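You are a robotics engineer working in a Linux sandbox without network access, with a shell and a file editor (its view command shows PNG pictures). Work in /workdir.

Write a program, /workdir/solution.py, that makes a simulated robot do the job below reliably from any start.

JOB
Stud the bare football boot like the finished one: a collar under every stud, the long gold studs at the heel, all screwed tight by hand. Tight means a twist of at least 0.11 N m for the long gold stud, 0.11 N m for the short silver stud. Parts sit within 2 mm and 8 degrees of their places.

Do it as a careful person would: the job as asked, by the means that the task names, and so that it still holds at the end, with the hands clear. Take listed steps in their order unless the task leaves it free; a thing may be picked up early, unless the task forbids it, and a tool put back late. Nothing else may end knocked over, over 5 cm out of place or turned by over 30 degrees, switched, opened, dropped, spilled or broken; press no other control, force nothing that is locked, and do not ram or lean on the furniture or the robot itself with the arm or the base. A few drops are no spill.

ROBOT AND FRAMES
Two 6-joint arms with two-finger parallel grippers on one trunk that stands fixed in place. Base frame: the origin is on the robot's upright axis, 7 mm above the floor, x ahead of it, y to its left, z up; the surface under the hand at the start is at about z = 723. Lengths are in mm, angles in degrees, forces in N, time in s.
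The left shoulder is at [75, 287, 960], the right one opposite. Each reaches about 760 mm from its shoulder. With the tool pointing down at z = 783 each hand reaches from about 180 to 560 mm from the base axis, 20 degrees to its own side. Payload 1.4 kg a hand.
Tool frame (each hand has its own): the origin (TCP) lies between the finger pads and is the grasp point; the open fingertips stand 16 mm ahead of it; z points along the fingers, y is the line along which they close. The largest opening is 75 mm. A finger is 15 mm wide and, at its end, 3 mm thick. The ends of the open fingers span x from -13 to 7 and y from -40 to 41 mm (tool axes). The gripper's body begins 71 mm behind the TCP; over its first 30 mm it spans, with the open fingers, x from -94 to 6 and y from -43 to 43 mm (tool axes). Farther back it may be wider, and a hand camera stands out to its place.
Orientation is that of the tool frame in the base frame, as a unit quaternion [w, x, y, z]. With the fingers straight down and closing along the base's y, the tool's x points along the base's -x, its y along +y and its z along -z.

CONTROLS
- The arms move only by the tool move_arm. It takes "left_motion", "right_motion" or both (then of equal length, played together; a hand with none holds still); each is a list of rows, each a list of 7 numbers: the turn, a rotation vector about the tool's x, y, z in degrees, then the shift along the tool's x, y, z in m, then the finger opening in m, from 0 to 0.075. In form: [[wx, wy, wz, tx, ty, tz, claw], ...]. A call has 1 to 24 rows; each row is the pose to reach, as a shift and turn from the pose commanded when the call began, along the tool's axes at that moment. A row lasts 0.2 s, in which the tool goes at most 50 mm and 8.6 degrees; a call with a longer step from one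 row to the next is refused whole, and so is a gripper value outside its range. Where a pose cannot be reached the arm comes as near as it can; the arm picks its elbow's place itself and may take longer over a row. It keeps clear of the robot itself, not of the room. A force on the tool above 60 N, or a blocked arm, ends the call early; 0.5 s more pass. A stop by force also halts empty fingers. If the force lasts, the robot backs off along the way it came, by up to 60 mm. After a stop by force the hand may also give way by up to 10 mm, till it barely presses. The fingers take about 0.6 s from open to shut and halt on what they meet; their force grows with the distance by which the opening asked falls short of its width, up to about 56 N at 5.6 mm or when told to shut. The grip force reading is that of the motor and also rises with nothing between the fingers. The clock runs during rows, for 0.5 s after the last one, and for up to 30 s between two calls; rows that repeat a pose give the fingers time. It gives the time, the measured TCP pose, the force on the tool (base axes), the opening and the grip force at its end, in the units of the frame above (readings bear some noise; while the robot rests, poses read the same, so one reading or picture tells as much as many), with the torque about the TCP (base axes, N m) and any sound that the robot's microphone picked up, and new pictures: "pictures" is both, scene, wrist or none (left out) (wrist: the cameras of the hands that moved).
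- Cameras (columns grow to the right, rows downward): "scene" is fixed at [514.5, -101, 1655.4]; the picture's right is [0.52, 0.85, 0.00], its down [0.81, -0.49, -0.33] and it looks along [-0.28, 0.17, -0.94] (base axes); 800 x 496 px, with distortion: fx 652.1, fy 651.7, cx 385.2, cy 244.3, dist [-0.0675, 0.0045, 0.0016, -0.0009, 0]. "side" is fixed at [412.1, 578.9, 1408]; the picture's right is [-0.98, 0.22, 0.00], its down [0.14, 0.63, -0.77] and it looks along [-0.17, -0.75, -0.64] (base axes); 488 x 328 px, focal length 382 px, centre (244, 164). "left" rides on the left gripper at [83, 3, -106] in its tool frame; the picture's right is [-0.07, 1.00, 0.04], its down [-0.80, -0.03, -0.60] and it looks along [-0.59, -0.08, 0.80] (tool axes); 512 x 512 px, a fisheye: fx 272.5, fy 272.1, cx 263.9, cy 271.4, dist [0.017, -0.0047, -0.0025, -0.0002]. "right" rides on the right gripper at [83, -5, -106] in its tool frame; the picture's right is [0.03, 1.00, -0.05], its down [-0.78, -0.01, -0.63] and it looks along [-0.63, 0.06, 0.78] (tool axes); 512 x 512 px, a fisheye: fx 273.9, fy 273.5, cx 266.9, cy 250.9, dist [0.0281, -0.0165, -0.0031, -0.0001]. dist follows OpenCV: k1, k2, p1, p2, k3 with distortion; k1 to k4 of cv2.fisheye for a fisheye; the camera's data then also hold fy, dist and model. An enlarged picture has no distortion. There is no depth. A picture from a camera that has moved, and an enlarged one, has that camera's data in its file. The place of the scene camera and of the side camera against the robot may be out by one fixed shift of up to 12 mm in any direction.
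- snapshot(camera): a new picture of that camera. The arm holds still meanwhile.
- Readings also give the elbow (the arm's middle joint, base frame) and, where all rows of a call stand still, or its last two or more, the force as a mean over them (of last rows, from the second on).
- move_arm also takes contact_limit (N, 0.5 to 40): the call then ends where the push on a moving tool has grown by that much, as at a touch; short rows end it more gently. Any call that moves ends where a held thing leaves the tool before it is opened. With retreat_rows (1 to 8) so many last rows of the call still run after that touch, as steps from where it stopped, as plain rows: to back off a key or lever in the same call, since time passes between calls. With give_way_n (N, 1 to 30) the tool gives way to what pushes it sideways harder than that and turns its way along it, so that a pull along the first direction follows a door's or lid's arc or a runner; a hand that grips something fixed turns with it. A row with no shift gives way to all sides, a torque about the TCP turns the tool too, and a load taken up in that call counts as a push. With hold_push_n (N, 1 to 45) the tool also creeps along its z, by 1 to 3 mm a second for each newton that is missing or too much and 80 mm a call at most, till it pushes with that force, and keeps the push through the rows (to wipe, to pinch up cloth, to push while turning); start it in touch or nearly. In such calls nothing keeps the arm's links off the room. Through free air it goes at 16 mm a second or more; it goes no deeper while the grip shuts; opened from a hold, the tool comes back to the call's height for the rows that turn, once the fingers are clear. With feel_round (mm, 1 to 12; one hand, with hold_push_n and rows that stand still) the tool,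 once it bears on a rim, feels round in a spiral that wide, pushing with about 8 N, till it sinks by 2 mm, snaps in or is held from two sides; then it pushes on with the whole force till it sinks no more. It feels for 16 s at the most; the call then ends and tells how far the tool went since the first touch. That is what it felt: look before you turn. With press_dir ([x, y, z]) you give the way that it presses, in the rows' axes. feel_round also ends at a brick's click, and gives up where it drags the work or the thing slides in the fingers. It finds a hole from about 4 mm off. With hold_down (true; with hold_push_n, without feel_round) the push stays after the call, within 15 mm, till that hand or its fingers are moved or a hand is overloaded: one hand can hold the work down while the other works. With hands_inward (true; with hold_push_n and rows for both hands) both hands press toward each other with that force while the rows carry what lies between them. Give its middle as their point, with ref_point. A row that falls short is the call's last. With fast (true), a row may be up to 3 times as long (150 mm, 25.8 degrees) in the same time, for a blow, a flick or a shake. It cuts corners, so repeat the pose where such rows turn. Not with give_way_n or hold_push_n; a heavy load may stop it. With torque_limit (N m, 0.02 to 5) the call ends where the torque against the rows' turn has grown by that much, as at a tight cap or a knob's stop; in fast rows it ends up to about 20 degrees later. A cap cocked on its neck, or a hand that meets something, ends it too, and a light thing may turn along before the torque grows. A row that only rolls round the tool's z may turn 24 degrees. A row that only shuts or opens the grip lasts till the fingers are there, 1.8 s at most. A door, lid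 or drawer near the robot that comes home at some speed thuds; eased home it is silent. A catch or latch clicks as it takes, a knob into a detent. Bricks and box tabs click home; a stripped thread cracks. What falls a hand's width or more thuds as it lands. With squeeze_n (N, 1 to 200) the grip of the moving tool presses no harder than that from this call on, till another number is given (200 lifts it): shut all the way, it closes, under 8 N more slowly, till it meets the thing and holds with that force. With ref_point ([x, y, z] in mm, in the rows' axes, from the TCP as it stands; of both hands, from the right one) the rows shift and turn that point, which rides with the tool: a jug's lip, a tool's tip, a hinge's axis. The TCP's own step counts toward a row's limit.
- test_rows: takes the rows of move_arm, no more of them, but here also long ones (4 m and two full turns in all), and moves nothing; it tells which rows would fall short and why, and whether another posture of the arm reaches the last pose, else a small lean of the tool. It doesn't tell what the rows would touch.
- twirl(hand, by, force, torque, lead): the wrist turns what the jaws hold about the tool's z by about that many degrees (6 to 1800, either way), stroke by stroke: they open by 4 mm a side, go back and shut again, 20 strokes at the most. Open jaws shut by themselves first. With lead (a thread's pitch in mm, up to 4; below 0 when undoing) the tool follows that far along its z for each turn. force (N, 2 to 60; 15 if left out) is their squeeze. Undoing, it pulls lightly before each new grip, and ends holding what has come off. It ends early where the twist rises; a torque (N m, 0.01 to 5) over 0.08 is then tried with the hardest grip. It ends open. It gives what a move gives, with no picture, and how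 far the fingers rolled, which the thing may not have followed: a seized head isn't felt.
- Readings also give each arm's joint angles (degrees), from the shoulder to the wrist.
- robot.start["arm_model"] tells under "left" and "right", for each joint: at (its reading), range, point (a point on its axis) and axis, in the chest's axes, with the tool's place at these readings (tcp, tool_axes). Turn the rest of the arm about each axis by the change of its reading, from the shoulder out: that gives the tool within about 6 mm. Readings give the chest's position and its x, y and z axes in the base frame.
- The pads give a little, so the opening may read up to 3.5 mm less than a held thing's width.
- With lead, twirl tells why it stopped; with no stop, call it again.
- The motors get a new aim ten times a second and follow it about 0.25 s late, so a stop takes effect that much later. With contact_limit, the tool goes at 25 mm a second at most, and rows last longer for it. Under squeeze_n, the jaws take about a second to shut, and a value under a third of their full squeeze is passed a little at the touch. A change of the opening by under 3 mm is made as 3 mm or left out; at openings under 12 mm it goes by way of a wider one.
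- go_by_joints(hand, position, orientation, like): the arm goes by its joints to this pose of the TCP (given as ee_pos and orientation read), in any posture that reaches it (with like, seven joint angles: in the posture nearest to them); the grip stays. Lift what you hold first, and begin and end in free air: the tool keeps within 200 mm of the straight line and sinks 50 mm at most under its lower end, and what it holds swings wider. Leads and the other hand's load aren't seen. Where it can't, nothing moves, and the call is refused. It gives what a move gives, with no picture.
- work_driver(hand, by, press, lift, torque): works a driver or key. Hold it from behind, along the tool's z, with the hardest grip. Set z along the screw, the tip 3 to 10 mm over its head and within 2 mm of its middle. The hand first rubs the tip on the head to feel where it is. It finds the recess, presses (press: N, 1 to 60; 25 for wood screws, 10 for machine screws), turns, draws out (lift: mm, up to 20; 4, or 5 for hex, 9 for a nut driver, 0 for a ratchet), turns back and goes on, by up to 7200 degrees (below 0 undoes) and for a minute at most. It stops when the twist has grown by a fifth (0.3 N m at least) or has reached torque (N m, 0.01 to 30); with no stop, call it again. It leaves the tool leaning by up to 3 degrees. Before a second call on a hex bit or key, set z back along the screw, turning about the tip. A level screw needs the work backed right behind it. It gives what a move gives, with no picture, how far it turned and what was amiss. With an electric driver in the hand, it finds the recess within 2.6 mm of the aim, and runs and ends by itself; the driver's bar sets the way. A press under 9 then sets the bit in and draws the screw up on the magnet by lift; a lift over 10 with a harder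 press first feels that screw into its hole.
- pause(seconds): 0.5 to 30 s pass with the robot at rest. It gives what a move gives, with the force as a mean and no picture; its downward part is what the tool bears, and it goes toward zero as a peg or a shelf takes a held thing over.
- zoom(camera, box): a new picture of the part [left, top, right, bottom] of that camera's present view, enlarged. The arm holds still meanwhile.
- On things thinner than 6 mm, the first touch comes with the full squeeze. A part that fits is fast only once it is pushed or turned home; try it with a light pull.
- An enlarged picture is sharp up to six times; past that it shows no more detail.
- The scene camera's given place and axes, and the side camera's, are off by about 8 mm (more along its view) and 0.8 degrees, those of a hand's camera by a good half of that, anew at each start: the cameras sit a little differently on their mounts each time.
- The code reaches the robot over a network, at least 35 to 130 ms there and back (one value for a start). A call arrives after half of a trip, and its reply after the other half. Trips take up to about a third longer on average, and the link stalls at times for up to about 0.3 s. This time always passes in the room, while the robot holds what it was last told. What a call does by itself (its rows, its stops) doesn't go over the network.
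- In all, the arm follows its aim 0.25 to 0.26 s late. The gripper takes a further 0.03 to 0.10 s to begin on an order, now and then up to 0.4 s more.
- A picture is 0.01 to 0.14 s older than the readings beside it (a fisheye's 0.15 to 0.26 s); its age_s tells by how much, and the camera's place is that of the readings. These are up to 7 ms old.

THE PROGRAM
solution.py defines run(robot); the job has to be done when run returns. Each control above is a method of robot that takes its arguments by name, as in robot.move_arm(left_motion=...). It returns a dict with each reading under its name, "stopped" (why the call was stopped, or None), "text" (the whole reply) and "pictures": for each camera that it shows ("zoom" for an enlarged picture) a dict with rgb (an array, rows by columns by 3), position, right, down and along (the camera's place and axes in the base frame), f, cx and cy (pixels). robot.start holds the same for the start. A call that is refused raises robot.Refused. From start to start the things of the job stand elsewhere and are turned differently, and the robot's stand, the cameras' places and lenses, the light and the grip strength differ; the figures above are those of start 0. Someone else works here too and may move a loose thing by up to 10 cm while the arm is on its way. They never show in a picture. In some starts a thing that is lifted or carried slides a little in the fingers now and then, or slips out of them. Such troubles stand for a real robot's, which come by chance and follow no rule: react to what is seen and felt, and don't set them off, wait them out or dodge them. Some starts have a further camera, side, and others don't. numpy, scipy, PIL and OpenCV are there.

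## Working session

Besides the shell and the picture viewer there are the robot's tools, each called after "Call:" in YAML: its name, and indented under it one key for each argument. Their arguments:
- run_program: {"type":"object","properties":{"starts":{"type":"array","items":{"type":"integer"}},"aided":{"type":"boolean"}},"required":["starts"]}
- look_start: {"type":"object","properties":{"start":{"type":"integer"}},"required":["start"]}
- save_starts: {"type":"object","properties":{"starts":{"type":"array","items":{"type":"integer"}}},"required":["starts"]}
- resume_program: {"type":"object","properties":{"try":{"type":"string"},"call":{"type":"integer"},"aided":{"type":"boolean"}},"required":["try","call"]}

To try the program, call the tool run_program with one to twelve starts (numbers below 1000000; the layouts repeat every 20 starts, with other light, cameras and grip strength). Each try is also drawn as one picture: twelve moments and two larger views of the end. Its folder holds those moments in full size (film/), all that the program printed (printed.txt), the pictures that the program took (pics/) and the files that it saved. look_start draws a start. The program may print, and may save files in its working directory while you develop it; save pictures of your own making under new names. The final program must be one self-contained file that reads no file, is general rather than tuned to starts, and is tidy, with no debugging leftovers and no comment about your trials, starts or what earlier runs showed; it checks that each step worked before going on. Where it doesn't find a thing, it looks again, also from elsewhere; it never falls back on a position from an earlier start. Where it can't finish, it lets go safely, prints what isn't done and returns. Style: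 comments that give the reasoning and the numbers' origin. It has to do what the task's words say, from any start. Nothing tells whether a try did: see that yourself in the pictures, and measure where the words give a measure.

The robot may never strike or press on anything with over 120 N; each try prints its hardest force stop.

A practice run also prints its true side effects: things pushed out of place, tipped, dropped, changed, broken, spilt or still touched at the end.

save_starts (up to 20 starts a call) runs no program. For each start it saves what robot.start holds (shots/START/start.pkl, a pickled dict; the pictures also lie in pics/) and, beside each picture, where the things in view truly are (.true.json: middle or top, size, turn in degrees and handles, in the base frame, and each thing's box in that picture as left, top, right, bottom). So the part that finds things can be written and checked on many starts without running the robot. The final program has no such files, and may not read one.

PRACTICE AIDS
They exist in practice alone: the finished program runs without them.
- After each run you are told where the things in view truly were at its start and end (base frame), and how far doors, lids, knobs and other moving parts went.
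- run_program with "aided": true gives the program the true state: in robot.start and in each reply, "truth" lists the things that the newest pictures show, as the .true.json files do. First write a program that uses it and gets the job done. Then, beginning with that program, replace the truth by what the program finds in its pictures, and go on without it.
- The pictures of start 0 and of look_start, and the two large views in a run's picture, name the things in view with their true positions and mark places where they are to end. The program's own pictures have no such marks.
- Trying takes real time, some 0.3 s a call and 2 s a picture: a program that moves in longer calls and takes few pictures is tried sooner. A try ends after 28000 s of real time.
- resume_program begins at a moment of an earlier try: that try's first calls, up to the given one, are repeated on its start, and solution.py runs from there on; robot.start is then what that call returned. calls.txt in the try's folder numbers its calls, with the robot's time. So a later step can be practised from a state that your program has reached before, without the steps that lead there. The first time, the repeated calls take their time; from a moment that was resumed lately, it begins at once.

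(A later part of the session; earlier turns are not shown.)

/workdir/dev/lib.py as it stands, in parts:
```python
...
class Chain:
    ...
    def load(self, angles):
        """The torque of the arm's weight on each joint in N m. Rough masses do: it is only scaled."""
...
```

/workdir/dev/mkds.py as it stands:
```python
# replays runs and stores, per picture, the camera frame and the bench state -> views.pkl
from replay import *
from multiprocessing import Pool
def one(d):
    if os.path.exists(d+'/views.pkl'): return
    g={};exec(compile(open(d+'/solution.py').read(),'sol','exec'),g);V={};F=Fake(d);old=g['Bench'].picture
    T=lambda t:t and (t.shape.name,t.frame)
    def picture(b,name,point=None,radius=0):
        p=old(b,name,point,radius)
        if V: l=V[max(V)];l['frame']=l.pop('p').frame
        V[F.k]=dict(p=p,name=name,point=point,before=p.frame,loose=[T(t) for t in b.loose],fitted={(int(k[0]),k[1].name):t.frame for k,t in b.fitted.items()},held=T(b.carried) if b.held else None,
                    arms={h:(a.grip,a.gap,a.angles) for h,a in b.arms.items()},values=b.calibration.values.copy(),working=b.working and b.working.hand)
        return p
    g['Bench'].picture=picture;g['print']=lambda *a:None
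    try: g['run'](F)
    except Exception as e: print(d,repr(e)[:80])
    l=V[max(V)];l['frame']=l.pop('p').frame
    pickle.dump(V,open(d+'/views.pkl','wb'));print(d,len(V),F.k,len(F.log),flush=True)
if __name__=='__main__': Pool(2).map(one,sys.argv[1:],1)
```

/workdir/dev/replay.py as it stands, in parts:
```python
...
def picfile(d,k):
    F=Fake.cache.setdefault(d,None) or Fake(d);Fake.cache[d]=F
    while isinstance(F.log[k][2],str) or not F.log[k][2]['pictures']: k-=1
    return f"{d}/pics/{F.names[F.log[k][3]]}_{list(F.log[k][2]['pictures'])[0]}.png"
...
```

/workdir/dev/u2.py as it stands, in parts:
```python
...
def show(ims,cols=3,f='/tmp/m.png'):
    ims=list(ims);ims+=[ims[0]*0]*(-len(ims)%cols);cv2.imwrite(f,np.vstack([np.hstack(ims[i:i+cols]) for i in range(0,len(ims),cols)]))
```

Call:
run_program:
  starts: [40,41,42,43,44,45,52,54]

```text
start 40: the program ran to its end; ended at 2913 s after 1888 calls; force stops 0; side effects: none; picture: runs/024_start40/film.png
truly, at the start (base frame, mm): stud collar middle [343.0, 180.0, 742.0], turned -97.0 degrees; stud collar middle [336.0, 126.0, 742.0], turned -97.0 degrees; stud collar middle [329.0, 72.0, 742.0], turned -97.0 degrees; stud collar middle [397.0, 173.0, 742.0], turned -97.0 degrees; stud collar middle [390.0, 119.0, 742.0], turned -97.0 degrees; stud collar middle [383.0, 66.0, 742.0], turned -97.0 degrees; long gold stud middle [311.0, -54.0, 738.0], turned 3.0 degrees; long gold stud middle [288.0, -174.0, 738.0], turned -48.0 degrees; short silver stud middle [387.0, -4.0, 738.0], turned 84.0 degrees; short silver stud middle [300.0, -93.0, 738.0], turned -96.0 degrees; short silver stud middle [374.0, -149.0, 738.0], turned 73.0 degrees; short silver stud middle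 [386.0, -196.0, 738.0], turned 112.0 degrees; bare football boot middle [488.0, -111.0, 810.0], turned -97.0 degrees; boot work board middle [433.0, 44.0, 734.0], turned -97.0 degrees; finished football boot middle [527.0, 197.0, 821.0], turned -97.0 degrees
truly, at the end (base frame, mm): stud collar middle [445.0, -130.0, 889.0], turned -125.0 degrees; stud collar middle [437.0, -178.0, 889.0], turned -144.0 degrees; stud collar middle [502.0, -144.0, 889.0], turned -149.0 degrees; stud collar middle [523.0, -22.0, 889.0], turned -135.0 degrees; stud collar middle [482.0, -12.0, 889.0], turned -135.0 degrees; stud collar middle [487.0, -191.0, 889.0], turned -150.0 degrees; long gold stud middle [482.0, -11.0, 897.0], turned 91.0 degrees; long gold stud middle [523.0, -21.0, 897.0], turned 74.0 degrees; short silver stud middle [502.0, -144.0, 895.0], turned 138.0 degrees; short silver stud middle [488.0, -191.0, 895.0], turned 142.0 degrees; short silver stud middle [445.0, -130.0, 895.0], turned 155.0 degrees; short silver stud middle [436.0, -178.0, 895.0], turned 155.0 degrees
far heel: long gold stud on its collar, twisted with 0.35 N m
near heel: long gold stud on its collar, twisted with 0.36 N m
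far middle: short silver stud on its collar, twisted with 0.38 N m
far toe: short silver stud on its collar, twisted with 0.34 N m
near middle: short silver stud on its collar, twisted with 0.37 N m
near toe: short silver stud on its collar, twisted with 0.35 N m
All six studs are on their collars and tight.

start 41: the program ran to its end; ended at 2636 s after 1724 calls; force stops 0; side effects: none; picture: runs/024_start41/film.png
truly, at the start (base frame, mm): stud collar middle [301.0, 141.0, 743.0], turned -92.0 degrees; stud collar middle [299.0, 90.0, 743.0], turned -92.0 degrees; stud collar middle [297.0, 38.0, 743.0], turned -92.0 degrees; stud collar middle [353.0, 140.0, 743.0], turned -92.0 degrees; stud collar middle [351.0, 88.0, 743.0], turned -92.0 degrees; stud collar middle [349.0, 36.0, 743.0], turned -92.0 degrees; long gold stud middle [235.0, 11.0, 731.0], turned 57.0 degrees; long gold stud middle [352.0, -238.0, 739.0], turned -55.0 degrees; short silver stud middle [351.0, -25.0, 739.0], turned -52.0 degrees; short silver stud middle [355.0, -157.0, 739.0], turned 37.0 degrees; short silver stud middle [278.0, -132.0, 739.0], turned -71.0 degrees; short silver stud middle [333.0, -325.0, 731.0], turned 79.0 degrees; finished football boot middle [475.0, 173.0, 819.0], turned -92.0 degrees; bare football boot middle [464.0, -124.0, 809.0], turned -92.0 degrees; boot work board middle [398.0, 20.0, 735.0], turned -92.0 degrees
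truly, at the end (base frame, mm): stud collar middle [424.0, -193.0, 884.0], turned -135.0 degrees; stud collar middle [480.0, -149.0, 884.0], turned -150.0 degrees; stud collar middle [437.0, -29.0, 884.0], turned -110.0 degrees; stud collar middle [477.0, -31.0, 884.0], turned -133.0 degrees; stud collar middle [423.0, -146.0, 884.0], turned -139.0 degrees; stud collar middle [474.0, -196.0, 884.0], turned -138.0 degrees; long gold stud middle [437.0, -28.0, 892.0], turned -23.0 degrees; long gold stud middle [478.0, -30.0, 892.0], turned -37.0 degrees; short silver stud middle [424.0, -193.0, 889.0], turned -35.0 degrees; short silver stud middle [423.0, -146.0, 889.0], turned -30.0 degrees; short silver stud middle [475.0, -196.0, 889.0], turned -36.0 degrees; short silver stud middle [480.0, -149.0, 889.0], turned -38.0 degrees; bare football boot middle [453.0, -121.0, 809.0], turned -93.0 degrees
far middle: a collar did not stay on its socket
far heel: long gold stud on its collar, twisted with 0.35 N m
near heel: long gold stud on its collar, twisted with 0.36 N m
far middle: short silver stud on its collar, twisted with 0.36 N m
far toe: short silver stud on its collar, twisted with 0.33 N m
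near middle: short silver stud on its collar, twisted with 0.34 N m
near toe: short silver stud on its collar, twisted with 0.36 N m
All six studs are on their collars and tight.

start 42: the program ran to its end; ended at 2767 s after 1942 calls; force stops 0; side effects: none; picture: runs/024_start42/film.png
truly, at the start (base frame, mm): stud collar middle [321.0, 116.0, 746.0], turned -101.0 degrees; stud collar middle [310.0, 63.0, 746.0], turned -101.0 degrees; stud collar middle [299.0, 11.0, 746.0], turned -101.0 degrees; stud collar middle [373.0, 105.0, 746.0], turned -101.0 degrees; stud collar middle [363.0, 53.0, 746.0], turned -101.0 degrees; stud collar middle [352.0, 0.0, 746.0], turned -101.0 degrees; long gold stud middle [261.0, -97.0, 741.0], turned 56.0 degrees; long gold stud middle [340.0, -226.0, 741.0], turned -31.0 degrees; short silver stud middle [278.0, -26.0, 741.0], turned -114.0 degrees; short silver stud middle [289.0, -153.0, 750.0], turned -101.0 degrees; short silver stud middle [226.0, -218.0, 741.0], turned 53.0 degrees; short silver stud middle [226.0, -269.0, 741.0], turned -100.0 degrees; bare football boot middle [443.0, -182.0, 813.0], turned -101.0 degrees; finished football boot middle [503.0, 119.0, 824.0], turned -101.0 degrees; boot work board middle [400.0, -24.0, 737.0], turned -101.0 degrees
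truly, at the end (base frame, mm): stud collar middle [480.0, -90.0, 891.0], turned -141.0 degrees; stud collar middle [454.0, -258.0, 891.0], turned 177.0 degrees; stud collar middle [402.0, -249.0, 891.0], turned -152.0 degrees; stud collar middle [408.0, -201.0, 891.0], turned -147.0 degrees; stud collar middle [439.0, -82.0, 891.0], turned -124.0 degrees; stud collar middle [465.0, -212.0, 891.0], turned -151.0 degrees; long gold stud middle [480.0, -90.0, 899.0], turned -135.0 degrees; long gold stud middle [439.0, -82.0, 899.0], turned -130.0 degrees; short silver stud middle [453.0, -259.0, 897.0], turned -66.0 degrees; short silver stud middle [465.0, -212.0, 897.0], turned -44.0 degrees; short silver stud middle [408.0, -201.0, 897.0], turned -73.0 degrees; short silver stud middle [316.0, -224.0, 741.0], turned 18.0 degrees; finished football boot middle [503.0, 120.0, 824.0], turned -101.0 degrees; boot work board middle [399.0, -23.0, 737.0], turned -101.0 degrees; bare football boot middle [442.0, -179.0, 813.0], turned -101.0 degrees
far heel: long gold stud on its collar, twisted with 0.37 N m
near heel: long gold stud on its collar, twisted with 0.39 N m
far middle: the right arm did not get to its aim: out of reach
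far middle: short silver stud on its collar, twisted with 0.35 N m
far toe: a short silver stud is no longer where it was seen
far toe: short silver stud on its collar, twisted with 0.33 N m
near middle: a short silver stud is no longer where it was seen
near middle: a short silver stud is no longer where it was seen
near middle: short silver stud on its collar, twisted with 0.37 N m
near toe: a short silver stud is no longer where it was seen
near toe: a short silver stud is no longer where it was seen
near toe: no loose short silver stud is to be seen
near toe: no loose short silver stud is to be seen
^^^^^^^
RuntimeError: too many setbacks

start 43: the program ran to its end; ended at 2384 s after 1555 calls; force stops 0; side effects: none; picture: runs/024_start43/film.png
truly, at the start (base frame, mm): stud collar middle [380.0, 53.0, 748.0], turned -99.0 degrees; stud collar middle [371.0, 1.0, 748.0], turned -99.0 degrees; stud collar middle [363.0, -52.0, 748.0], turned -99.0 degrees; stud collar middle [432.0, 44.0, 748.0], turned -99.0 degrees; stud collar middle [423.0, -8.0, 748.0], turned -99.0 degrees; stud collar middle [415.0, -60.0, 748.0], turned -99.0 degrees; long gold stud middle [421.0, -145.0, 744.0], turned 75.0 degrees; long gold stud middle [304.0, -318.0, 744.0], turned 35.0 degrees; short silver stud middle [296.0, -42.0, 735.0], turned 157.0 degrees; short silver stud middle [360.0, -213.0, 751.0], turned -99.0 degrees; short silver stud middle [332.0, -248.0, 749.0], turned 176.0 degrees; short silver stud middle [298.0, -392.0, 735.0], turned -131.0 degrees; bare football boot middle [512.0, -236.0, 814.0], turned -99.0 degrees; boot work board middle [463.0, -82.0, 739.0], turned -99.0 degrees; finished football boot middle [559.0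, 63.0, 825.0], turned -99.0 degrees
truly, at the end (base frame, mm): stud collar middle [470.0, -302.0, 891.0], turned -150.0 degrees; stud collar middle [475.0, -255.0, 891.0], turned -140.0 degrees; stud collar middle [546.0, -145.0, 891.0], turned -146.0 degrees; stud collar middle [532.0, -265.0, 891.0], turned -150.0 degrees; stud collar middle [506.0, -138.0, 891.0], turned -107.0 degrees; stud collar middle [521.0, -312.0, 891.0], turned -119.0 degrees; long gold stud middle [506.0, -138.0, 899.0], turned -128.0 degrees; long gold stud middle [546.0, -145.0, 899.0], turned -149.0 degrees; short silver stud middle [521.0, -312.0, 896.0], turned -130.0 degrees; short silver stud middle [533.0, -265.0, 896.0], turned 76.0 degrees; short silver stud middle [476.0, -255.0, 896.0], turned -17.0 degrees; short silver stud middle [470.0, -302.0, 896.0], turned -143.0 degrees
far heel: long gold stud on its collar, twisted with 0.38 N m
far middle: short silver stud on its collar, twisted with 0.34 N m
near heel: long gold stud on its collar, twisted with 0.34 N m
far toe: short silver stud on its collar, twisted with 0.36 N m
near middle: short silver stud on its collar, twisted with 0.39 N m
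near toe: short silver stud on its collar, twisted with 0.33 N m
All six studs are on their collars and tight.

start 44: the program ran to its end; ended at 2798 s after 1972 calls; force stops 0; side effects: none; picture: runs/024_start44/film.png
truly, at the start (base frame, mm): stud collar middle [398.0, 39.0, 742.0], turned -99.0 degrees; stud collar middle [390.0, -11.0, 742.0], turned -99.0 degrees; stud collar middle [383.0, -62.0, 742.0], turned -99.0 degrees; stud collar middle [449.0, 32.0, 742.0], turned -99.0 degrees; stud collar middle [441.0, -19.0, 742.0], turned -144.0 degrees; stud collar middle [433.0, -70.0, 742.0], turned -99.0 degrees; long gold stud middle [447.0, -182.0, 738.0], turned -9.0 degrees; long gold stud middle [395.0, -296.0, 738.0], turned -15.0 degrees; short silver stud middle [299.0, -120.0, 730.0], turned 59.0 degrees; short silver stud middle [412.0, -260.0, 738.0], turned -125.0 degrees; short silver stud middle [341.0, -273.0, 738.0], turned 155.0 degrees; short silver stud middle [421.0, -380.0, 738.0], turned 111.0 degrees; bare football boot middle [529.0, -240.0, 807.0], turned -99.0 degrees; boot work board middle [480.0, -91.0, 734.0], turned -99.0 degrees; finished football boot middle [572.0, 51.0, 818.0], turned -99.0 degrees
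truly, at the end (base frame, mm): stud collar middle [540.0, -313.0, 881.0], turned -144.0 degrees; stud collar middle [560.0, -150.0, 881.0], turned -144.0 degrees; stud collar middle [494.0, -258.0, 881.0], turned -140.0 degrees; stud collar middle [520.0, -144.0, 882.0], turned -98.0 degrees; stud collar middle [490.0, -305.0, 881.0], turned 177.0 degrees; stud collar middle [550.0, -267.0, 881.0], turned -121.0 degrees; long gold stud middle [560.0, -150.0, 889.0], turned 94.0 degrees; long gold stud middle [394.0, -294.0, 738.0], turned -16.0 degrees; short silver stud middle [550.0, -267.0, 887.0], turned 173.0 degrees; short silver stud middle [495.0, -258.0, 887.0], turned 178.0 degrees; short silver stud middle [490.0, -305.0, 887.0], turned 175.0 degrees; short silver stud middle [540.0, -312.0, 887.0], turned 157.0 degrees
far heel: long gold stud on its collar, twisted with 0.34 N m
far middle: short silver stud on its collar, twisted with 0.38 N m
near heel: a long gold stud is no longer where it was seen
near heel: a long gold stud is no longer where it was seen
near heel: no loose long gold stud is to be seen
near heel: no loose long gold stud is to be seen
near heel: no loose long gold stud is to be seen
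near heel: no loose long gold stud is to be seen
far toe: short silver stud on its collar, twisted with 0.37 N m
near middle: short silver stud on its collar, twisted with 0.39 N m
near toe: short silver stud on its collar, twisted with 0.36 N m
Not done: near heel long gold stud

start 45: the program ran to its end; ended at 2537 s after 1814 calls; force stops 0; side effects: none; picture: runs/024_start45/film.png
truly, at the start (base frame, mm): stud collar middle [413.0, -1.0, 751.0], turned -101.0 degrees; stud collar middle [403.0, -52.0, 751.0], turned -101.0 degrees; stud collar middle [392.0, -104.0, 751.0], turned -101.0 degrees; stud collar middle [464.0, -11.0, 751.0], turned -101.0 degrees; stud collar middle [454.0, -62.0, 751.0], turned -101.0 degrees; stud collar middle [444.0, -114.0, 751.0], turned -101.0 degrees; long gold stud middle [318.0, -140.0, 738.0], turned -112.0 degrees; long gold stud middle [395.0, -378.0, 747.0], turned 119.0 degrees; short silver stud middle [464.0, -214.0, 747.0], turned -89.0 degrees; short silver stud middle [417.0, -254.0, 747.0], turned -172.0 degrees; short silver stud middle [417.0, -325.0, 747.0], turned 128.0 degrees; short silver stud middle [376.0, -418.0, 747.0], turned 127.0 degrees; bare football boot middle [534.0, -292.0, 817.0], turned -101.0 degrees; boot work board middle [491.0, -138.0, 743.0], turned -101.0 degrees; finished football boot middle [592.0, 3.0, 828.0], turned -101.0 degrees
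truly, at the end (base frame, mm): stud collar middle [531.0, -196.0, 893.0], turned -126.0 degrees; stud collar middle [571.0, -205.0, 893.0], turned -148.0 degrees; stud collar middle [498.0, -311.0, 893.0], turned -148.0 degrees; stud collar middle [540.0, -370.0, 893.0], turned -146.0 degrees; stud collar middle [489.0, -358.0, 893.0], turned -149.0 degrees; stud collar middle [553.0, -324.0, 893.0], turned -119.0 degrees; long gold stud middle [571.0, -204.0, 901.0], turned -40.0 degrees; long gold stud middle [382.0, -389.0, 747.0], turned 28.0 degrees; short silver stud middle [553.0, -323.0, 899.0], turned 3.0 degrees; short silver stud middle [540.0, -369.0, 899.0], turned -33.0 degrees; short silver stud middle [497.0, -311.0, 899.0], turned -8.0 degrees; short silver stud middle [490.0, -358.0, 899.0], turned -25.0 degrees; bare football boot middle [531.0, -290.0, 817.0], turned -102.0 degrees
far heel: long gold stud on its collar, twisted with 0.37 N m
far middle: short silver stud on its collar, twisted with 0.36 N m
far toe: short silver stud on its collar, twisted with 0.34 N m
near heel: no hand can get at a long gold stud
near heel: a long gold stud is no longer where it was seen
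near heel: no hand can get at a long gold stud
near heel: no hand can get at a long gold stud
near heel: no loose long gold stud is to be seen
near heel: no hand can get at a long gold stud
near middle: short silver stud on its collar, twisted with 0.36 N m
near toe: short silver stud on its collar, twisted with 0.33 N m
Not done: near heel long gold stud

start 52: the program ran to its end; ended at 1699 s after 1313 calls; force stops 0; side effects: none; picture: runs/024_start52/film.png
truly, at the start (base frame, mm): stud collar middle [380.0, 282.0, 750.0], turned -81.0 degrees; stud collar middle [388.0, 229.0, 750.0], turned -81.0 degrees; stud collar middle [397.0, 176.0, 750.0], turned -81.0 degrees; stud collar middle [433.0, 290.0, 750.0], turned -81.0 degrees; stud collar middle [441.0, 237.0, 750.0], turned -81.0 degrees; stud collar middle [449.0, 185.0, 750.0], turned -81.0 degrees; long gold stud middle [394.0, 92.0, 746.0], turned -6.0 degrees; long gold stud middle [425.0, -105.0, 746.0], turned 90.0 degrees; short silver stud middle [355.0, 36.0, 738.0], turned 10.0 degrees; short silver stud middle [418.0, 17.0, 751.0], turned 173.0 degrees; short silver stud middle [488.0, 15.0, 746.0], turned -50.0 degrees; short silver stud middle [506.0, -135.0, 746.0], turned -126.0 degrees; finished football boot middle [549.0, 347.0, 828.0], turned -81.0 degrees; boot work board middle [502.0, 178.0, 742.0], turned -81.0 degrees; bare football boot middle [597.0, 46.0, 818.0], turned -81.0 degrees
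truly, at the end (base frame, mm): stud collar middle [573.0, 16.0, 895.0], turned -43.0 degrees; stud collar middle [584.0, -31.0, 895.0], turned -48.0 degrees; stud collar middle [604.0, 144.0, 895.0], turned -68.0 degrees; stud collar middle [563.0, 138.0, 895.0], turned -68.0 degrees; stud collar middle [631.0, 25.0, 895.0], turned -99.0 degrees; stud collar middle [635.0, -23.0, 895.0], turned -89.0 degrees; long gold stud middle [604.0, 144.0, 903.0], turned 166.0 degrees; long gold stud middle [426.0, -105.0, 746.0], turned 90.0 degrees; short silver stud middle [355.0, 36.0, 738.0], turned 10.0 degrees; short silver stud middle [405.0, 42.0, 746.0], turned -47.0 degrees; short silver stud middle [489.0, 16.0, 746.0], turned -50.0 degrees; short silver stud middle [508.0, -135.0, 746.0], turned -126.0 degrees; bare football boot middle [598.0, 48.0, 818.0], turned -81.0 degrees; boot work board middle [503.0, 179.0, 742.0], turned -81.0 degrees; finished football boot middle [550.0, 348.0, 828.0], turned -81.0 degrees
far toe: a collar does not go over its bush
near middle: the collar no longer sits well in the fingers
near toe: the fingers did not get down to their place
near toe: the fingers did not get down to their place
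far heel: long gold stud on its collar, twisted with 0.35 N m
near heel: the fingers did not get down to their place
near heel: no hand can get at a long gold stud
near heel: no hand can get at a long gold stud
near heel: no hand can get at a long gold stud
^^^^^^^
RuntimeError: too many setbacks

start 54: the program ran to its end; ended at 3300 s after 2425 calls; force stops 0; side effects: none; picture: runs/024_start54/film.png
truly, at the start (base frame, mm): stud collar middle [316.0, 128.0, 740.0], turned -91.0 degrees; stud collar middle [315.0, 77.0, 740.0], turned -91.0 degrees; stud collar middle [314.0, 25.0, 740.0], turned -91.0 degrees; stud collar middle [367.0, 128.0, 740.0], turned -91.0 degrees; stud collar middle [367.0, 76.0, 740.0], turned -91.0 degrees; stud collar middle [366.0, 24.0, 740.0], turned -91.0 degrees; long gold stud middle [370.0, -88.0, 736.0], turned -84.0 degrees; long gold stud middle [319.0, -341.0, 728.0], turned 154.0 degrees; short silver stud middle [381.0, -14.0, 736.0], turned -51.0 degrees; short silver stud middle [333.0, -132.0, 744.0], turned -91.0 degrees; short silver stud middle [364.0, -158.0, 736.0], turned -7.0 degrees; short silver stud middle [365.0, -330.0, 728.0], turned 33.0 degrees; bare football boot middle [484.0, -133.0, 805.0], turned -91.0 degrees; finished football boot middle [488.0, 163.0, 816.0], turned -91.0 degrees; boot work board middle [415.0, 9.0, 732.0], turned -91.0 degrees
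truly, at the end (base frame, mm): stud collar middle [503.0, -42.0, 880.0], turned -140.0 degrees; stud collar middle [492.0, -160.0, 880.0], turned -151.0 degrees; stud collar middle [432.0, -197.0, 880.0], turned 167.0 degrees; stud collar middle [437.0, -151.0, 880.0], turned -139.0 degrees; stud collar middle [481.0, -206.0, 880.0], turned -137.0 degrees; stud collar middle [464.0, -35.0, 880.0], turned -118.0 degrees; long gold stud middle [463.0, -35.0, 888.0], turned 65.0 degrees; long gold stud middle [503.0, -42.0, 888.0], turned 60.0 degrees; short silver stud middle [436.0, -151.0, 886.0], turned 21.0 degrees; short silver stud middle [492.0, -160.0, 886.0], turned 146.0 degrees; short silver stud middle [432.0, -197.0, 886.0], turned 11.0 degrees; short silver stud middle [482.0, -205.0, 886.0], turned 53.0 degrees
far heel: long gold stud on its collar, twisted with 0.29 N m
near heel: long gold stud on its collar, twisted with 0.27 N m
far middle: short silver stud on its collar, twisted with 0.27 N m
far toe: short silver stud on its collar, twisted with 0.28 N m
near middle: short silver stud on its collar, twisted with 0.28 N m
near toe: the left arm cannot reach that far
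near toe: the left arm cannot reach that far
near toe: the left arm did not get to its aim: stopped in row 1 (left hand): the held thing left the tool; the commanded pose is now the measured one
near toe: the fingers did not get down to their place
near toe: short silver stud on its collar, twisted with 0.27 N m
All six studs are on their collars and tight.
```

```bash
cd /workdir && for d in runs/024_*; do cp -n solution.py $d/; done; (timeout 3000 dev/py dev/mkds.py runs/024_start42 runs/024_start44 runs/024_start45 runs/024_start52 runs/024_start54 > /tmp/mkds.log 2>&1 &); for s in 42 44 45; do echo == $s; grep -B4 "SETBACK" runs/024_start$s/trace.txt | grep -E "grasp|examine|SETBACK|BALK|found|aside" | sed -E 's/ +/ /g; s/\[ /[/g; s/ \]/]/g; s/([ [-])0\./\1./g' | cut -c1-140 | head -21; done
```

```text
== 42
[796] examine short silver stud 36.10 [-.25 -.02 .19] [.01 -.02 1.] [-. -. 1.]
[800] BALK [51.44 24.48 129.98 35.8 129.45 107.72] ["right hand out of reach, approached as far as the arm can: row 2 (row 2: the arm would 
[801] SETBACK the right arm did not get to its aim: out of reach
[1013] grasp right short silver stud [-121.24 -25.13 6.07] cost 106.82 gap 29 yaw 166.99 tilt 15.00 False
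[1019] examine short silver stud .00 [. . 4.] [-.97 .23 .] [. . 1.]
[1019] SETBACK a short silver stud is no longer where it was seen
[1339] examine short silver stud 44.10 [-1.14 2.44 -1.97] [.16 -.99 .] [.3 -.95 .]
[1339] grasp right short silver stud [-36.26 -223.58 6.05] cost 4.89 gap 29 yaw -72.51 tilt -32.00 True
[1342] examine short silver stud .00 [. . 4.] [.3 -.95 .] [. . 1.]
[1342] SETBACK a short silver stud is no longer where it was seen
[1386] grasp right short silver stud [-37.11 -209.26 7.7] cost 5.39 gap 29 yaw -79.46 tilt -32.00 True
[1391] examine short silver stud .00 [. . 4.] [.18 -.98 -.02] [. . 1.]
[1391] SETBACK a short silver stud is no longer where it was seen
[1654] grasp right short silver stud [-40.45 -215.56 6.94] cost 8.38 gap 29 yaw -60.27 tilt -36.00 True
[1658] examine short silver stud .00 [. . 4.] [.5 -.87 -.] [. . 1.]
[1658] SETBACK a short silver stud is no longer where it was seen
[1688] found right short silver stud [-40.89 -215.19 6.07] [.49 -.87 -.02] 45.65
[1688] grasp right short silver stud [-40.89 -215.19 6.07] cost 8.41 gap 29 yaw -60.63 tilt -36.00 True
[1691] examine short silver stud .00 [. . 4.] [.49 -.87 -.02] [. . 1.]
[1691] SETBACK a short silver stud is no longer where it was seen
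[1803] SETBACK no loose short silver stud is to be seen
== 44
[749] grasp right long gold stud [-56.56 -223.1 6.01] cost 141.32 gap 41 yaw 2.50 tilt 30.00 False
[753] examine long gold stud .00 [. . 4.] [-.13 -.99 -.03] [. . 1.]
[753] SETBACK a long gold stud is no longer where it was seen
[769] found scene short silver stud [-113.8 -205.45 6.05] [.29 .96 -.] 37.80
[769] grasp right long gold stud [-56.72 -223.14 6.01] cost 141.32 gap 41 yaw 2.51 tilt 30.00 False
[772] examine long gold stud .00 [. . 4.] [-.13 -.99 -.03] [. . 1.]
[772] SETBACK a long gold stud is no longer where it was seen
[788] found scene short silver stud [-14.83 -303.98 6.06] [.87 .5 .01] 46.15
[788] found scene short silver stud [-46.56 -183.12 6.04] [-.89 .45 .02] 43.10
[788] found scene short silver stud [-113.8 -205.46 6.05] [.29 .96 -.] 37.80
[885] SETBACK no loose long gold stud is to be seen
[901] found scene short silver stud [-14.79 -303.93 6.06] [.87 .5 .] 46.15
[901] found scene short silver stud [-46.57 -183.09 6.04] [-.89 .45 .02] 43.60
[901] found scene short silver stud [-113.81 -205.47 6.05] [.29 .96 -.] 37.30
[1014] SETBACK no loose long gold stud is to be seen
[1031] found scene short silver stud [-14.79 -303.92 6.06] [.87 .5 .01] 46.80
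[1031] found scene short silver stud [-46.57 -183.09 6.04] [-.89 .45 .02] 43.60
[1031] found scene short silver stud [-113.82 -205.47 6.05] [.29 .96 -.] 37.80
[1140] SETBACK no loose long gold stud is to be seen
[1156] found scene short silver stud [-14.78 -303.89 6.06] [.87 .5 .01] 45.80
[1156] found scene short silver stud [-46.57 -183.08 6.04] [-.89 .45 .02] 42.60
== 45
[1083] found right long gold stud [-59.31 -271.57 5.77] [.63 -.78 -.04] 58.60
[1083] found right short silver stud [-35.56 -198.72 6.09] [.65 .76 .] 56.70
[1083] found right short silver stud [-57.61 -299.27 5.98] [.64 .77 .01] 29.80
[1083] SETBACK no hand can get at a long gold stud
[1112] found right long gold stud [-59.57 -272.33 5.71] [.64 -.77 -.01] 39.30
[1112] grasp right long gold stud [-59.57 -272.33 5.71] cost 134.24 gap 41 yaw -.45 tilt 15.00 False
[1115] examine long gold stud .00 [. . 4.] [.64 -.77 -.01] [. . 1.]
[1115] SETBACK a long gold stud is no longer where it was seen
[1134] found right long gold stud [-55.22 -272.26 5.87] [.63 -.78 -.02] 59.30
[1134] found right short silver stud [-50.67 -299.88 5.71] [.67 .74 .01] 39.65
[1134] SETBACK no hand can get at a long gold stud
[1163] found right short silver stud [-35.9 -199.37 5.79] [.66 .75 -.] 52.90
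[1163] found right short silver stud [-58.18 -299.53 5.65] [.67 .74 -.] 51.45
[1163] found right long gold stud [-59.59 -271.94 5.56] [.64 -.77 -.02] 46.10
[1163] SETBACK no hand can get at a long gold stud
[1189] found right short silver stud [-35.33 -200.11 5.6] [.66 .75 -.] 55.90
[1189] found right short silver stud [-58.14 -299.95 5.4] [.66 .75 .01] 49.30
[1282] SETBACK no loose long gold stud is to be seen
[1307] found right long gold stud [-59.01 -271.64 5.96] [.63 -.78 -.03] 60.25
[1307] found right short silver stud [-35.31 -198.56 6.12] [.66 .75 .02] 58.30
[1307] found right short silver stud [-57.45 -299.17 6.] [.68 .74 .] 47.75
```

```bash
cd /workdir && dev/py - <<'E'
from replay import *
ims=[]
for s,k in ((42,1019),(42,1342),(42,1691),(44,753),(45,1114),(45,1115)):
    im=cv2.resize(cv2.imread(picfile(f'/workdir/runs/024_start{s}',k)),(400,400),interpolation=cv2.INTER_AREA);im=np.uint8(255*(im/255)**.8);cv2.putText(im,f'{s} {k}',(4,16),0,.5,(0,255,255));ims.append(im)
show(ims,3)
print(pickle.load(open('/workdir/runs/024_start42/log.pkl','rb'))[800][2]['text'].split('\n')[-1][:400])
E
grep -h BALK runs/024_*/trace.txt | cut -c1-330
```

```text
chest axes: [[1.0, 0.0, 0.0], [0.0, 1.0, 0.0], [0.0, 0.0, 1.0]]
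[800] BALK [ 51.44  24.48 129.98  35.8  129.45 107.72] ["right hand out of reach, approached as far as the arm can: row 2 (row 2: the arm would meet the robot's body; short by 3.0 mm and 0.0 degrees)", "right joints allow a turn about the tool's z of: [10.0, 0.0]"]
[1858] BALK [ 57.89  62.96  28.82  48.2  112.45  26.22] ["left joints allow a turn about the tool's z of: [10.0, -90.0]", 'stopped in row 1 (left hand): the held thing left the tool; the commanded pose is now the measured one']
```

View /tmp/m.png

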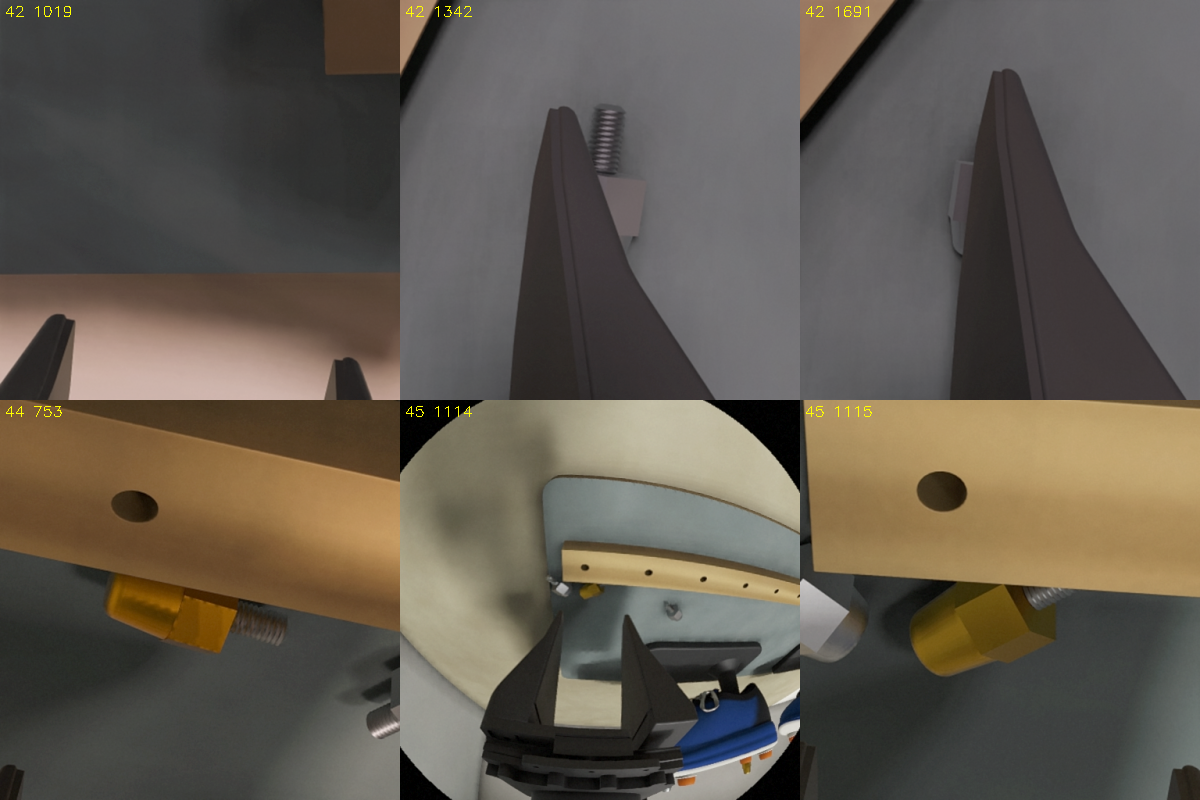

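```bash
cd /workdir && grep SETBACK runs/024_start5[24]/trace.txt runs/024_start41/trace.txt | cut -c15-90; c(){ sed -E 's/ +/ /g; s/\[ /[/g; s/ \]/]/g; s/([ [-])0\./\1./g' | cut -c1-130; }; grep -v "look\|view\|found" runs/024_start52/trace.txt | grep -B5 "SETBACK the fingers" | c;  grep -E "down|slid|bring|SETBACK|fitted collar" runs/024_start52/trace.txt | head -42 | c
```

```text
52/trace.txt:[338] SETBACK a collar does not go over its bush
52/trace.txt:[513] SETBACK the collar no longer sits well in the fingers
52/trace.txt:[604] SETBACK the fingers did not get down to their place
52/trace.txt:[661] SETBACK the fingers did not get down to their place
52/trace.txt:[1227] SETBACK the fingers did not get down to their place
52/trace.txt:[1257] SETBACK no hand can get at a long gold stud
52/trace.txt:[1285] SETBACK no hand can get at a long gold stud
52/trace.txt:[1313] SETBACK no hand can get at a long gold stud
54/trace.txt:[1656] SETBACK the left arm cannot reach that far
54/trace.txt:[1713] SETBACK the left arm cannot reach that far
54/trace.txt:[1858] SETBACK the left arm did not get to its aim: stopped in 
54/trace.txt:[1899] SETBACK the fingers did not get down to their place
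41/trace.txt:[174] SETBACK a collar did not stay on its socket
[577] grasp left collar [-111.59 -51.32 3.98] cost 1.68 gap 33 yaw .00 tilt 32.00 True
[581] examine collar 72.50 [.11 -.27 -.35] [-.01 -.01 1.] [.02 -. 1.]
[584] settle 0 [.75 .38 1.31 -.23 -.21 .24]
[596] settle 8 [-.07 -1.87 -1.63 .54 .14 -2.13]
[604] settle 7 [.44 -2.15 -3.41 -.33 -.2 -.08]
[604] SETBACK the fingers did not get down to their place
--
[630] grasp left collar [-111.71 -51.29 3.98] cost 15.18 gap 33 yaw -10.00 tilt 46.00 True
[634] examine collar 60.75 [-1. -.29 -.58] [-.01 -.01 1.] [.03 -. 1.]
[641] settle 4 [-.46 -.47 .53 -.34 -.12 .36]
[653] settle 8 [.48 -2.09 -.79 -.36 .04 -.87]
[661] settle 7 [.43 -2.09 -3.14 .32 .22 1.52]
[661] SETBACK the fingers did not get down to their place
--
[1200] grasp right long gold stud [-121.12 -312.75 -2.69] cost 148.51 gap 41 yaw -99.29 tilt -36.00 False
[1204] examine long gold stud 57.70 [1.02 -.15 1.32] [.99 -.16 .04] [.99 -.16 .01]
[1207] settle 0 [-.75 .03 .99 .34 .02 .32]
[1219] settle 8 [1.49 .43 -3.55 .19 -.52 -.06]
[1227] settle 7 [1.84 .43 -4.91 .33 .85 .26]
[1227] SETBACK the fingers did not get down to their place
[91] bring 0 collar hold 31.88 run 9 corner [-1.1 . 5.06]
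[112] down [-1.06 -.11 -1.26]
[112] slid [-1.06 -.08 -1.25] 4.41
[113] slid [.44 -.43 -3.37] 2.29
[117] fitted collar 45.25 [-.14 .01 -.4] [.3 .01] free [-.67 .02 -.27]
[140] bring 3 collar hold 31.83 run 13 corner [-.05 . 4.85]
[164] down [-1.02 -.09 -.75]
[164] slid [-1.02 -.1 -.74] 4.57
[165] slid [.26 -.36 -3.13] 2.18
[169] fitted collar 39.75 [.04 .23 -.4] [.31 .11] free [.43 .21 -.5]
[188] bring 1 collar hold 37.89 run 7 corner [-.81 . 4.86]
[213] down [.27 -.21 -3.31]
[213] slid [.27 -.21 -3.3] 2.24
[217] fitted collar 49.55 [-.06 -.03 -.33] [-.99 -.07] free [-1.9 -.07 -.06]
[234] bring 2 collar hold 42.04 run 6 corner [-.49 . 5.34]
[268] down [-1.7 .81 -.34]
[268] slid [-1.73 .74 -.33] 5.59
[269] slid [1.47 .33 .39] 6.28
[270] slid [4.53 -.06 1.29] 7.16
[307] down [-1.33 .92 -.21]
[307] slid [-1.31 .94 -.2] 5.70
[308] slid [1.72 .04 1.02] 6.90
[309] slid [5.31 -.85 1.53] 7.38
[335] down [-.7 -.38 -.54]
[335] slid [-.68 -.4 -.53] 5.27
[336] slid [2.41 -1.06 .81] 6.58
[337] slid [5.61 -1.74 1.4] 7.15
[338] SETBACK a collar does not go over its bush
[364] bring 2 collar hold 42.73 run 6 corner [-1.79 .01 5.8]
[397] down [-.73 .25 -.56]
[397] slid [-.73 .26 -.55] 5.21
[398] slid [1.07 -.1 -3.52] 2.24
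[402] fitted collar 43.25 [-.02 -.07 -.32] [-.16 .03] free [-.57 -.06 -.27]
[485] bring 4 collar hold 33.90 run 11 corner [-.48 . 5.61]
[513] SETBACK the collar no longer sits well in the fingers
[541] bring 4 collar hold 33.45 run 11 corner [-.46 1.5 2.74]
[572] down [-1.04 -.14 -1.28]
[572] slid [-1.04 -.2 -1.27] 2.90
[573] slid [1.57 -.07 -3.57] .57
[577] fitted collar 40.15 [-.2 -.01 -.68] [1.73 -.29] free [-.94 -. -.55]
[604] SETBACK the fingers did not get down to their place
[661] SETBACK the fingers did not get down to their place
```

```bash
cd /workdir && dev/tr 024_start52 240 268 | cut -c1-110; echo; dev/tr 024_start52 403 513 'look|view|settle' | cut -c1-125| tail -16;  dev/py dev/replay.py 024_start52 4 330 267 306 513 587 588 644 1210 1211; dev/tr 024_start52 585 590;dev/tr 024_start52 642 646; dev/tr 024_start52 1208 1212
```

```text
[240] look 3 missing 2 [1.95 1.76 .49] boot [-1.11 -1.81 -.05]
[240] look 4 missing 2 [2.11 1.77 .44] boot [-2.03 -2.15 -.48]
[241] held [33.45 7.18 12.15] [.2 -. -. -.2 -.12] gap 15.99
[241] off [.29 4.3 2.46]
[243] look 2 missing 2 [-3.1 -3.83 -.15] boot [-1.73 -1.69 -.29]
[243] look 4 missing 2 [-3.37 -3.97 -.18] boot [-1.55 -1.42 -.33]
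[244] held [34.3 8.03 29.16] [-.03 . -. . .04] gap 15.99
[244] off [-2.4 -6.26 2.39]
[246] look 2 missing 2 [5.31 .97 .36] boot [1.26 -3.42 -.12]
[246] look 4 missing 2 [5.78 1.22 .41] boot [.78 -4.27 -.13]
[247] held [35.95 15.34 30.56] [.03 -.03 -.02 -.09 .09] gap 15.99
[247] off [1.62 4. 9.19]
[249] look 3 missing 2 [2.41 -3.91 -.26] boot [5.47 -5.34 .49]
[249] look 4 missing 2 [1.65 -4.2 -.35] boot [5.65 -4.86 .2]
[250] held [36.1 15.85 30.68] [.03 .01 .01 .06 -.06] gap 15.99
[250] off [-.64 -6.77 7.67]
[252] look 0 missing 4 [. . .] boot [5.56 -4.88 .25]
[252] look 4 missing 2 [1.56 1.02 .15] boot [3.4 -7.94 -.1]
[253] held [36.3 15.6 30.85] [.14 -.03 -.03 .03 .01] gap 15.99
[253] off [1.88 4.07 7.24]
[255] look 1 missing 2 [6.48 2.25 -.18] boot [7.49 -4.3 2.31]
[255] look 4 missing 2 [5.84 1.82 -.08] boot [9.84 -2.5 2.29]
[256] held [36.8 15.43 31.71] [-.08 .02 .02 -.01 .01] gap 15.99
[256] off [-.87 -6.12 5.19]
[258] look 3 missing 2 [-2.92 3.43 .07] boot [4.86 -2.67 1.54]
[258] look 4 missing 2 [-3.29 3.29 .11] boot [4.18 -2.95 1.56]
[259] held [32.6 -.21 5.61] [.26 -.04 -.03 .21 -.07] gap 15.99
[259] off [.5 4.37 2.75]
[265] settle 6 [-.14 .06 -.23 -.22 .08 2.23]
[266] look 4 missing 2 [-.06 .31 .01] boot [3.88 -3.35 1.6]
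[266] look 4 missing 2 [-.11 .25 .04] boot [3.92 -3.49 1.6]
[267] held [39.8 21.5 33.83] [-.25 .05 .05 -.1 .01] gap 15.99
[267] off [-.34 .57 5.18]
[268] down [-1.7 .81 -.34]
[268] slid [-1.73 .74 -.33] 5.59

[462] grasp left collar [-94.32 223.91 4.31] cost .16 gap 33 yaw 10.00 tilt 32.00 True
[466] examine collar 70.85 [-1.89 .14 -.82] [.01 -.02 1.] [.03 . 1.]
[484] closed 16.69 20.40 [.1 .54 .67 -.15 -.02 .31]
[485] bring 4 collar hold 33.90 run 11 corner [-.48 . 5.61]
[489] held [48.6 9.61 12.07] [4.03 .02 2.26 .18 -1.27] gap 16.69
[489] off [-1.5 -5.11 35.8]
[492] held [47.6 -6.72 6.76] [.48 -.06 -.01 -.03 -.39] gap 16.69
[492] off [-3.06 .38 3.85]
[496] held [27. -.6 -4.51] [-2.55 -.33 .29 -1.56 -1.02] gap 16.69
[496] off [-2.78 .5 4.76]
[505] held [19.4 5.7 12.79] [-2.65 -.69 .29 -.8 1.71] gap 16.69
[505] off [-1.1 2.2 6.08]
[513] held [7.25 -12.54 6.16] [-3.98 1.17 .45 1.62 -1.37] gap 16.69
[513] trouble the collar no longer sits well in the fingers
[513] SETBACK the collar no longer sits well in the fingers
[513] STEP 4 collar time 55.20
[586] look 4 missing -4 [.07 .04 -.14] boot [-.45 -46.27 -.77]
[643] look 2 missing -2 [-.23 .4 -.48] boot [-1.27 -46.95 -.86]
[1209] look 3 missing 0 [.3 -.03 .21] boot [-1.31 -45.27 -.14]
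```

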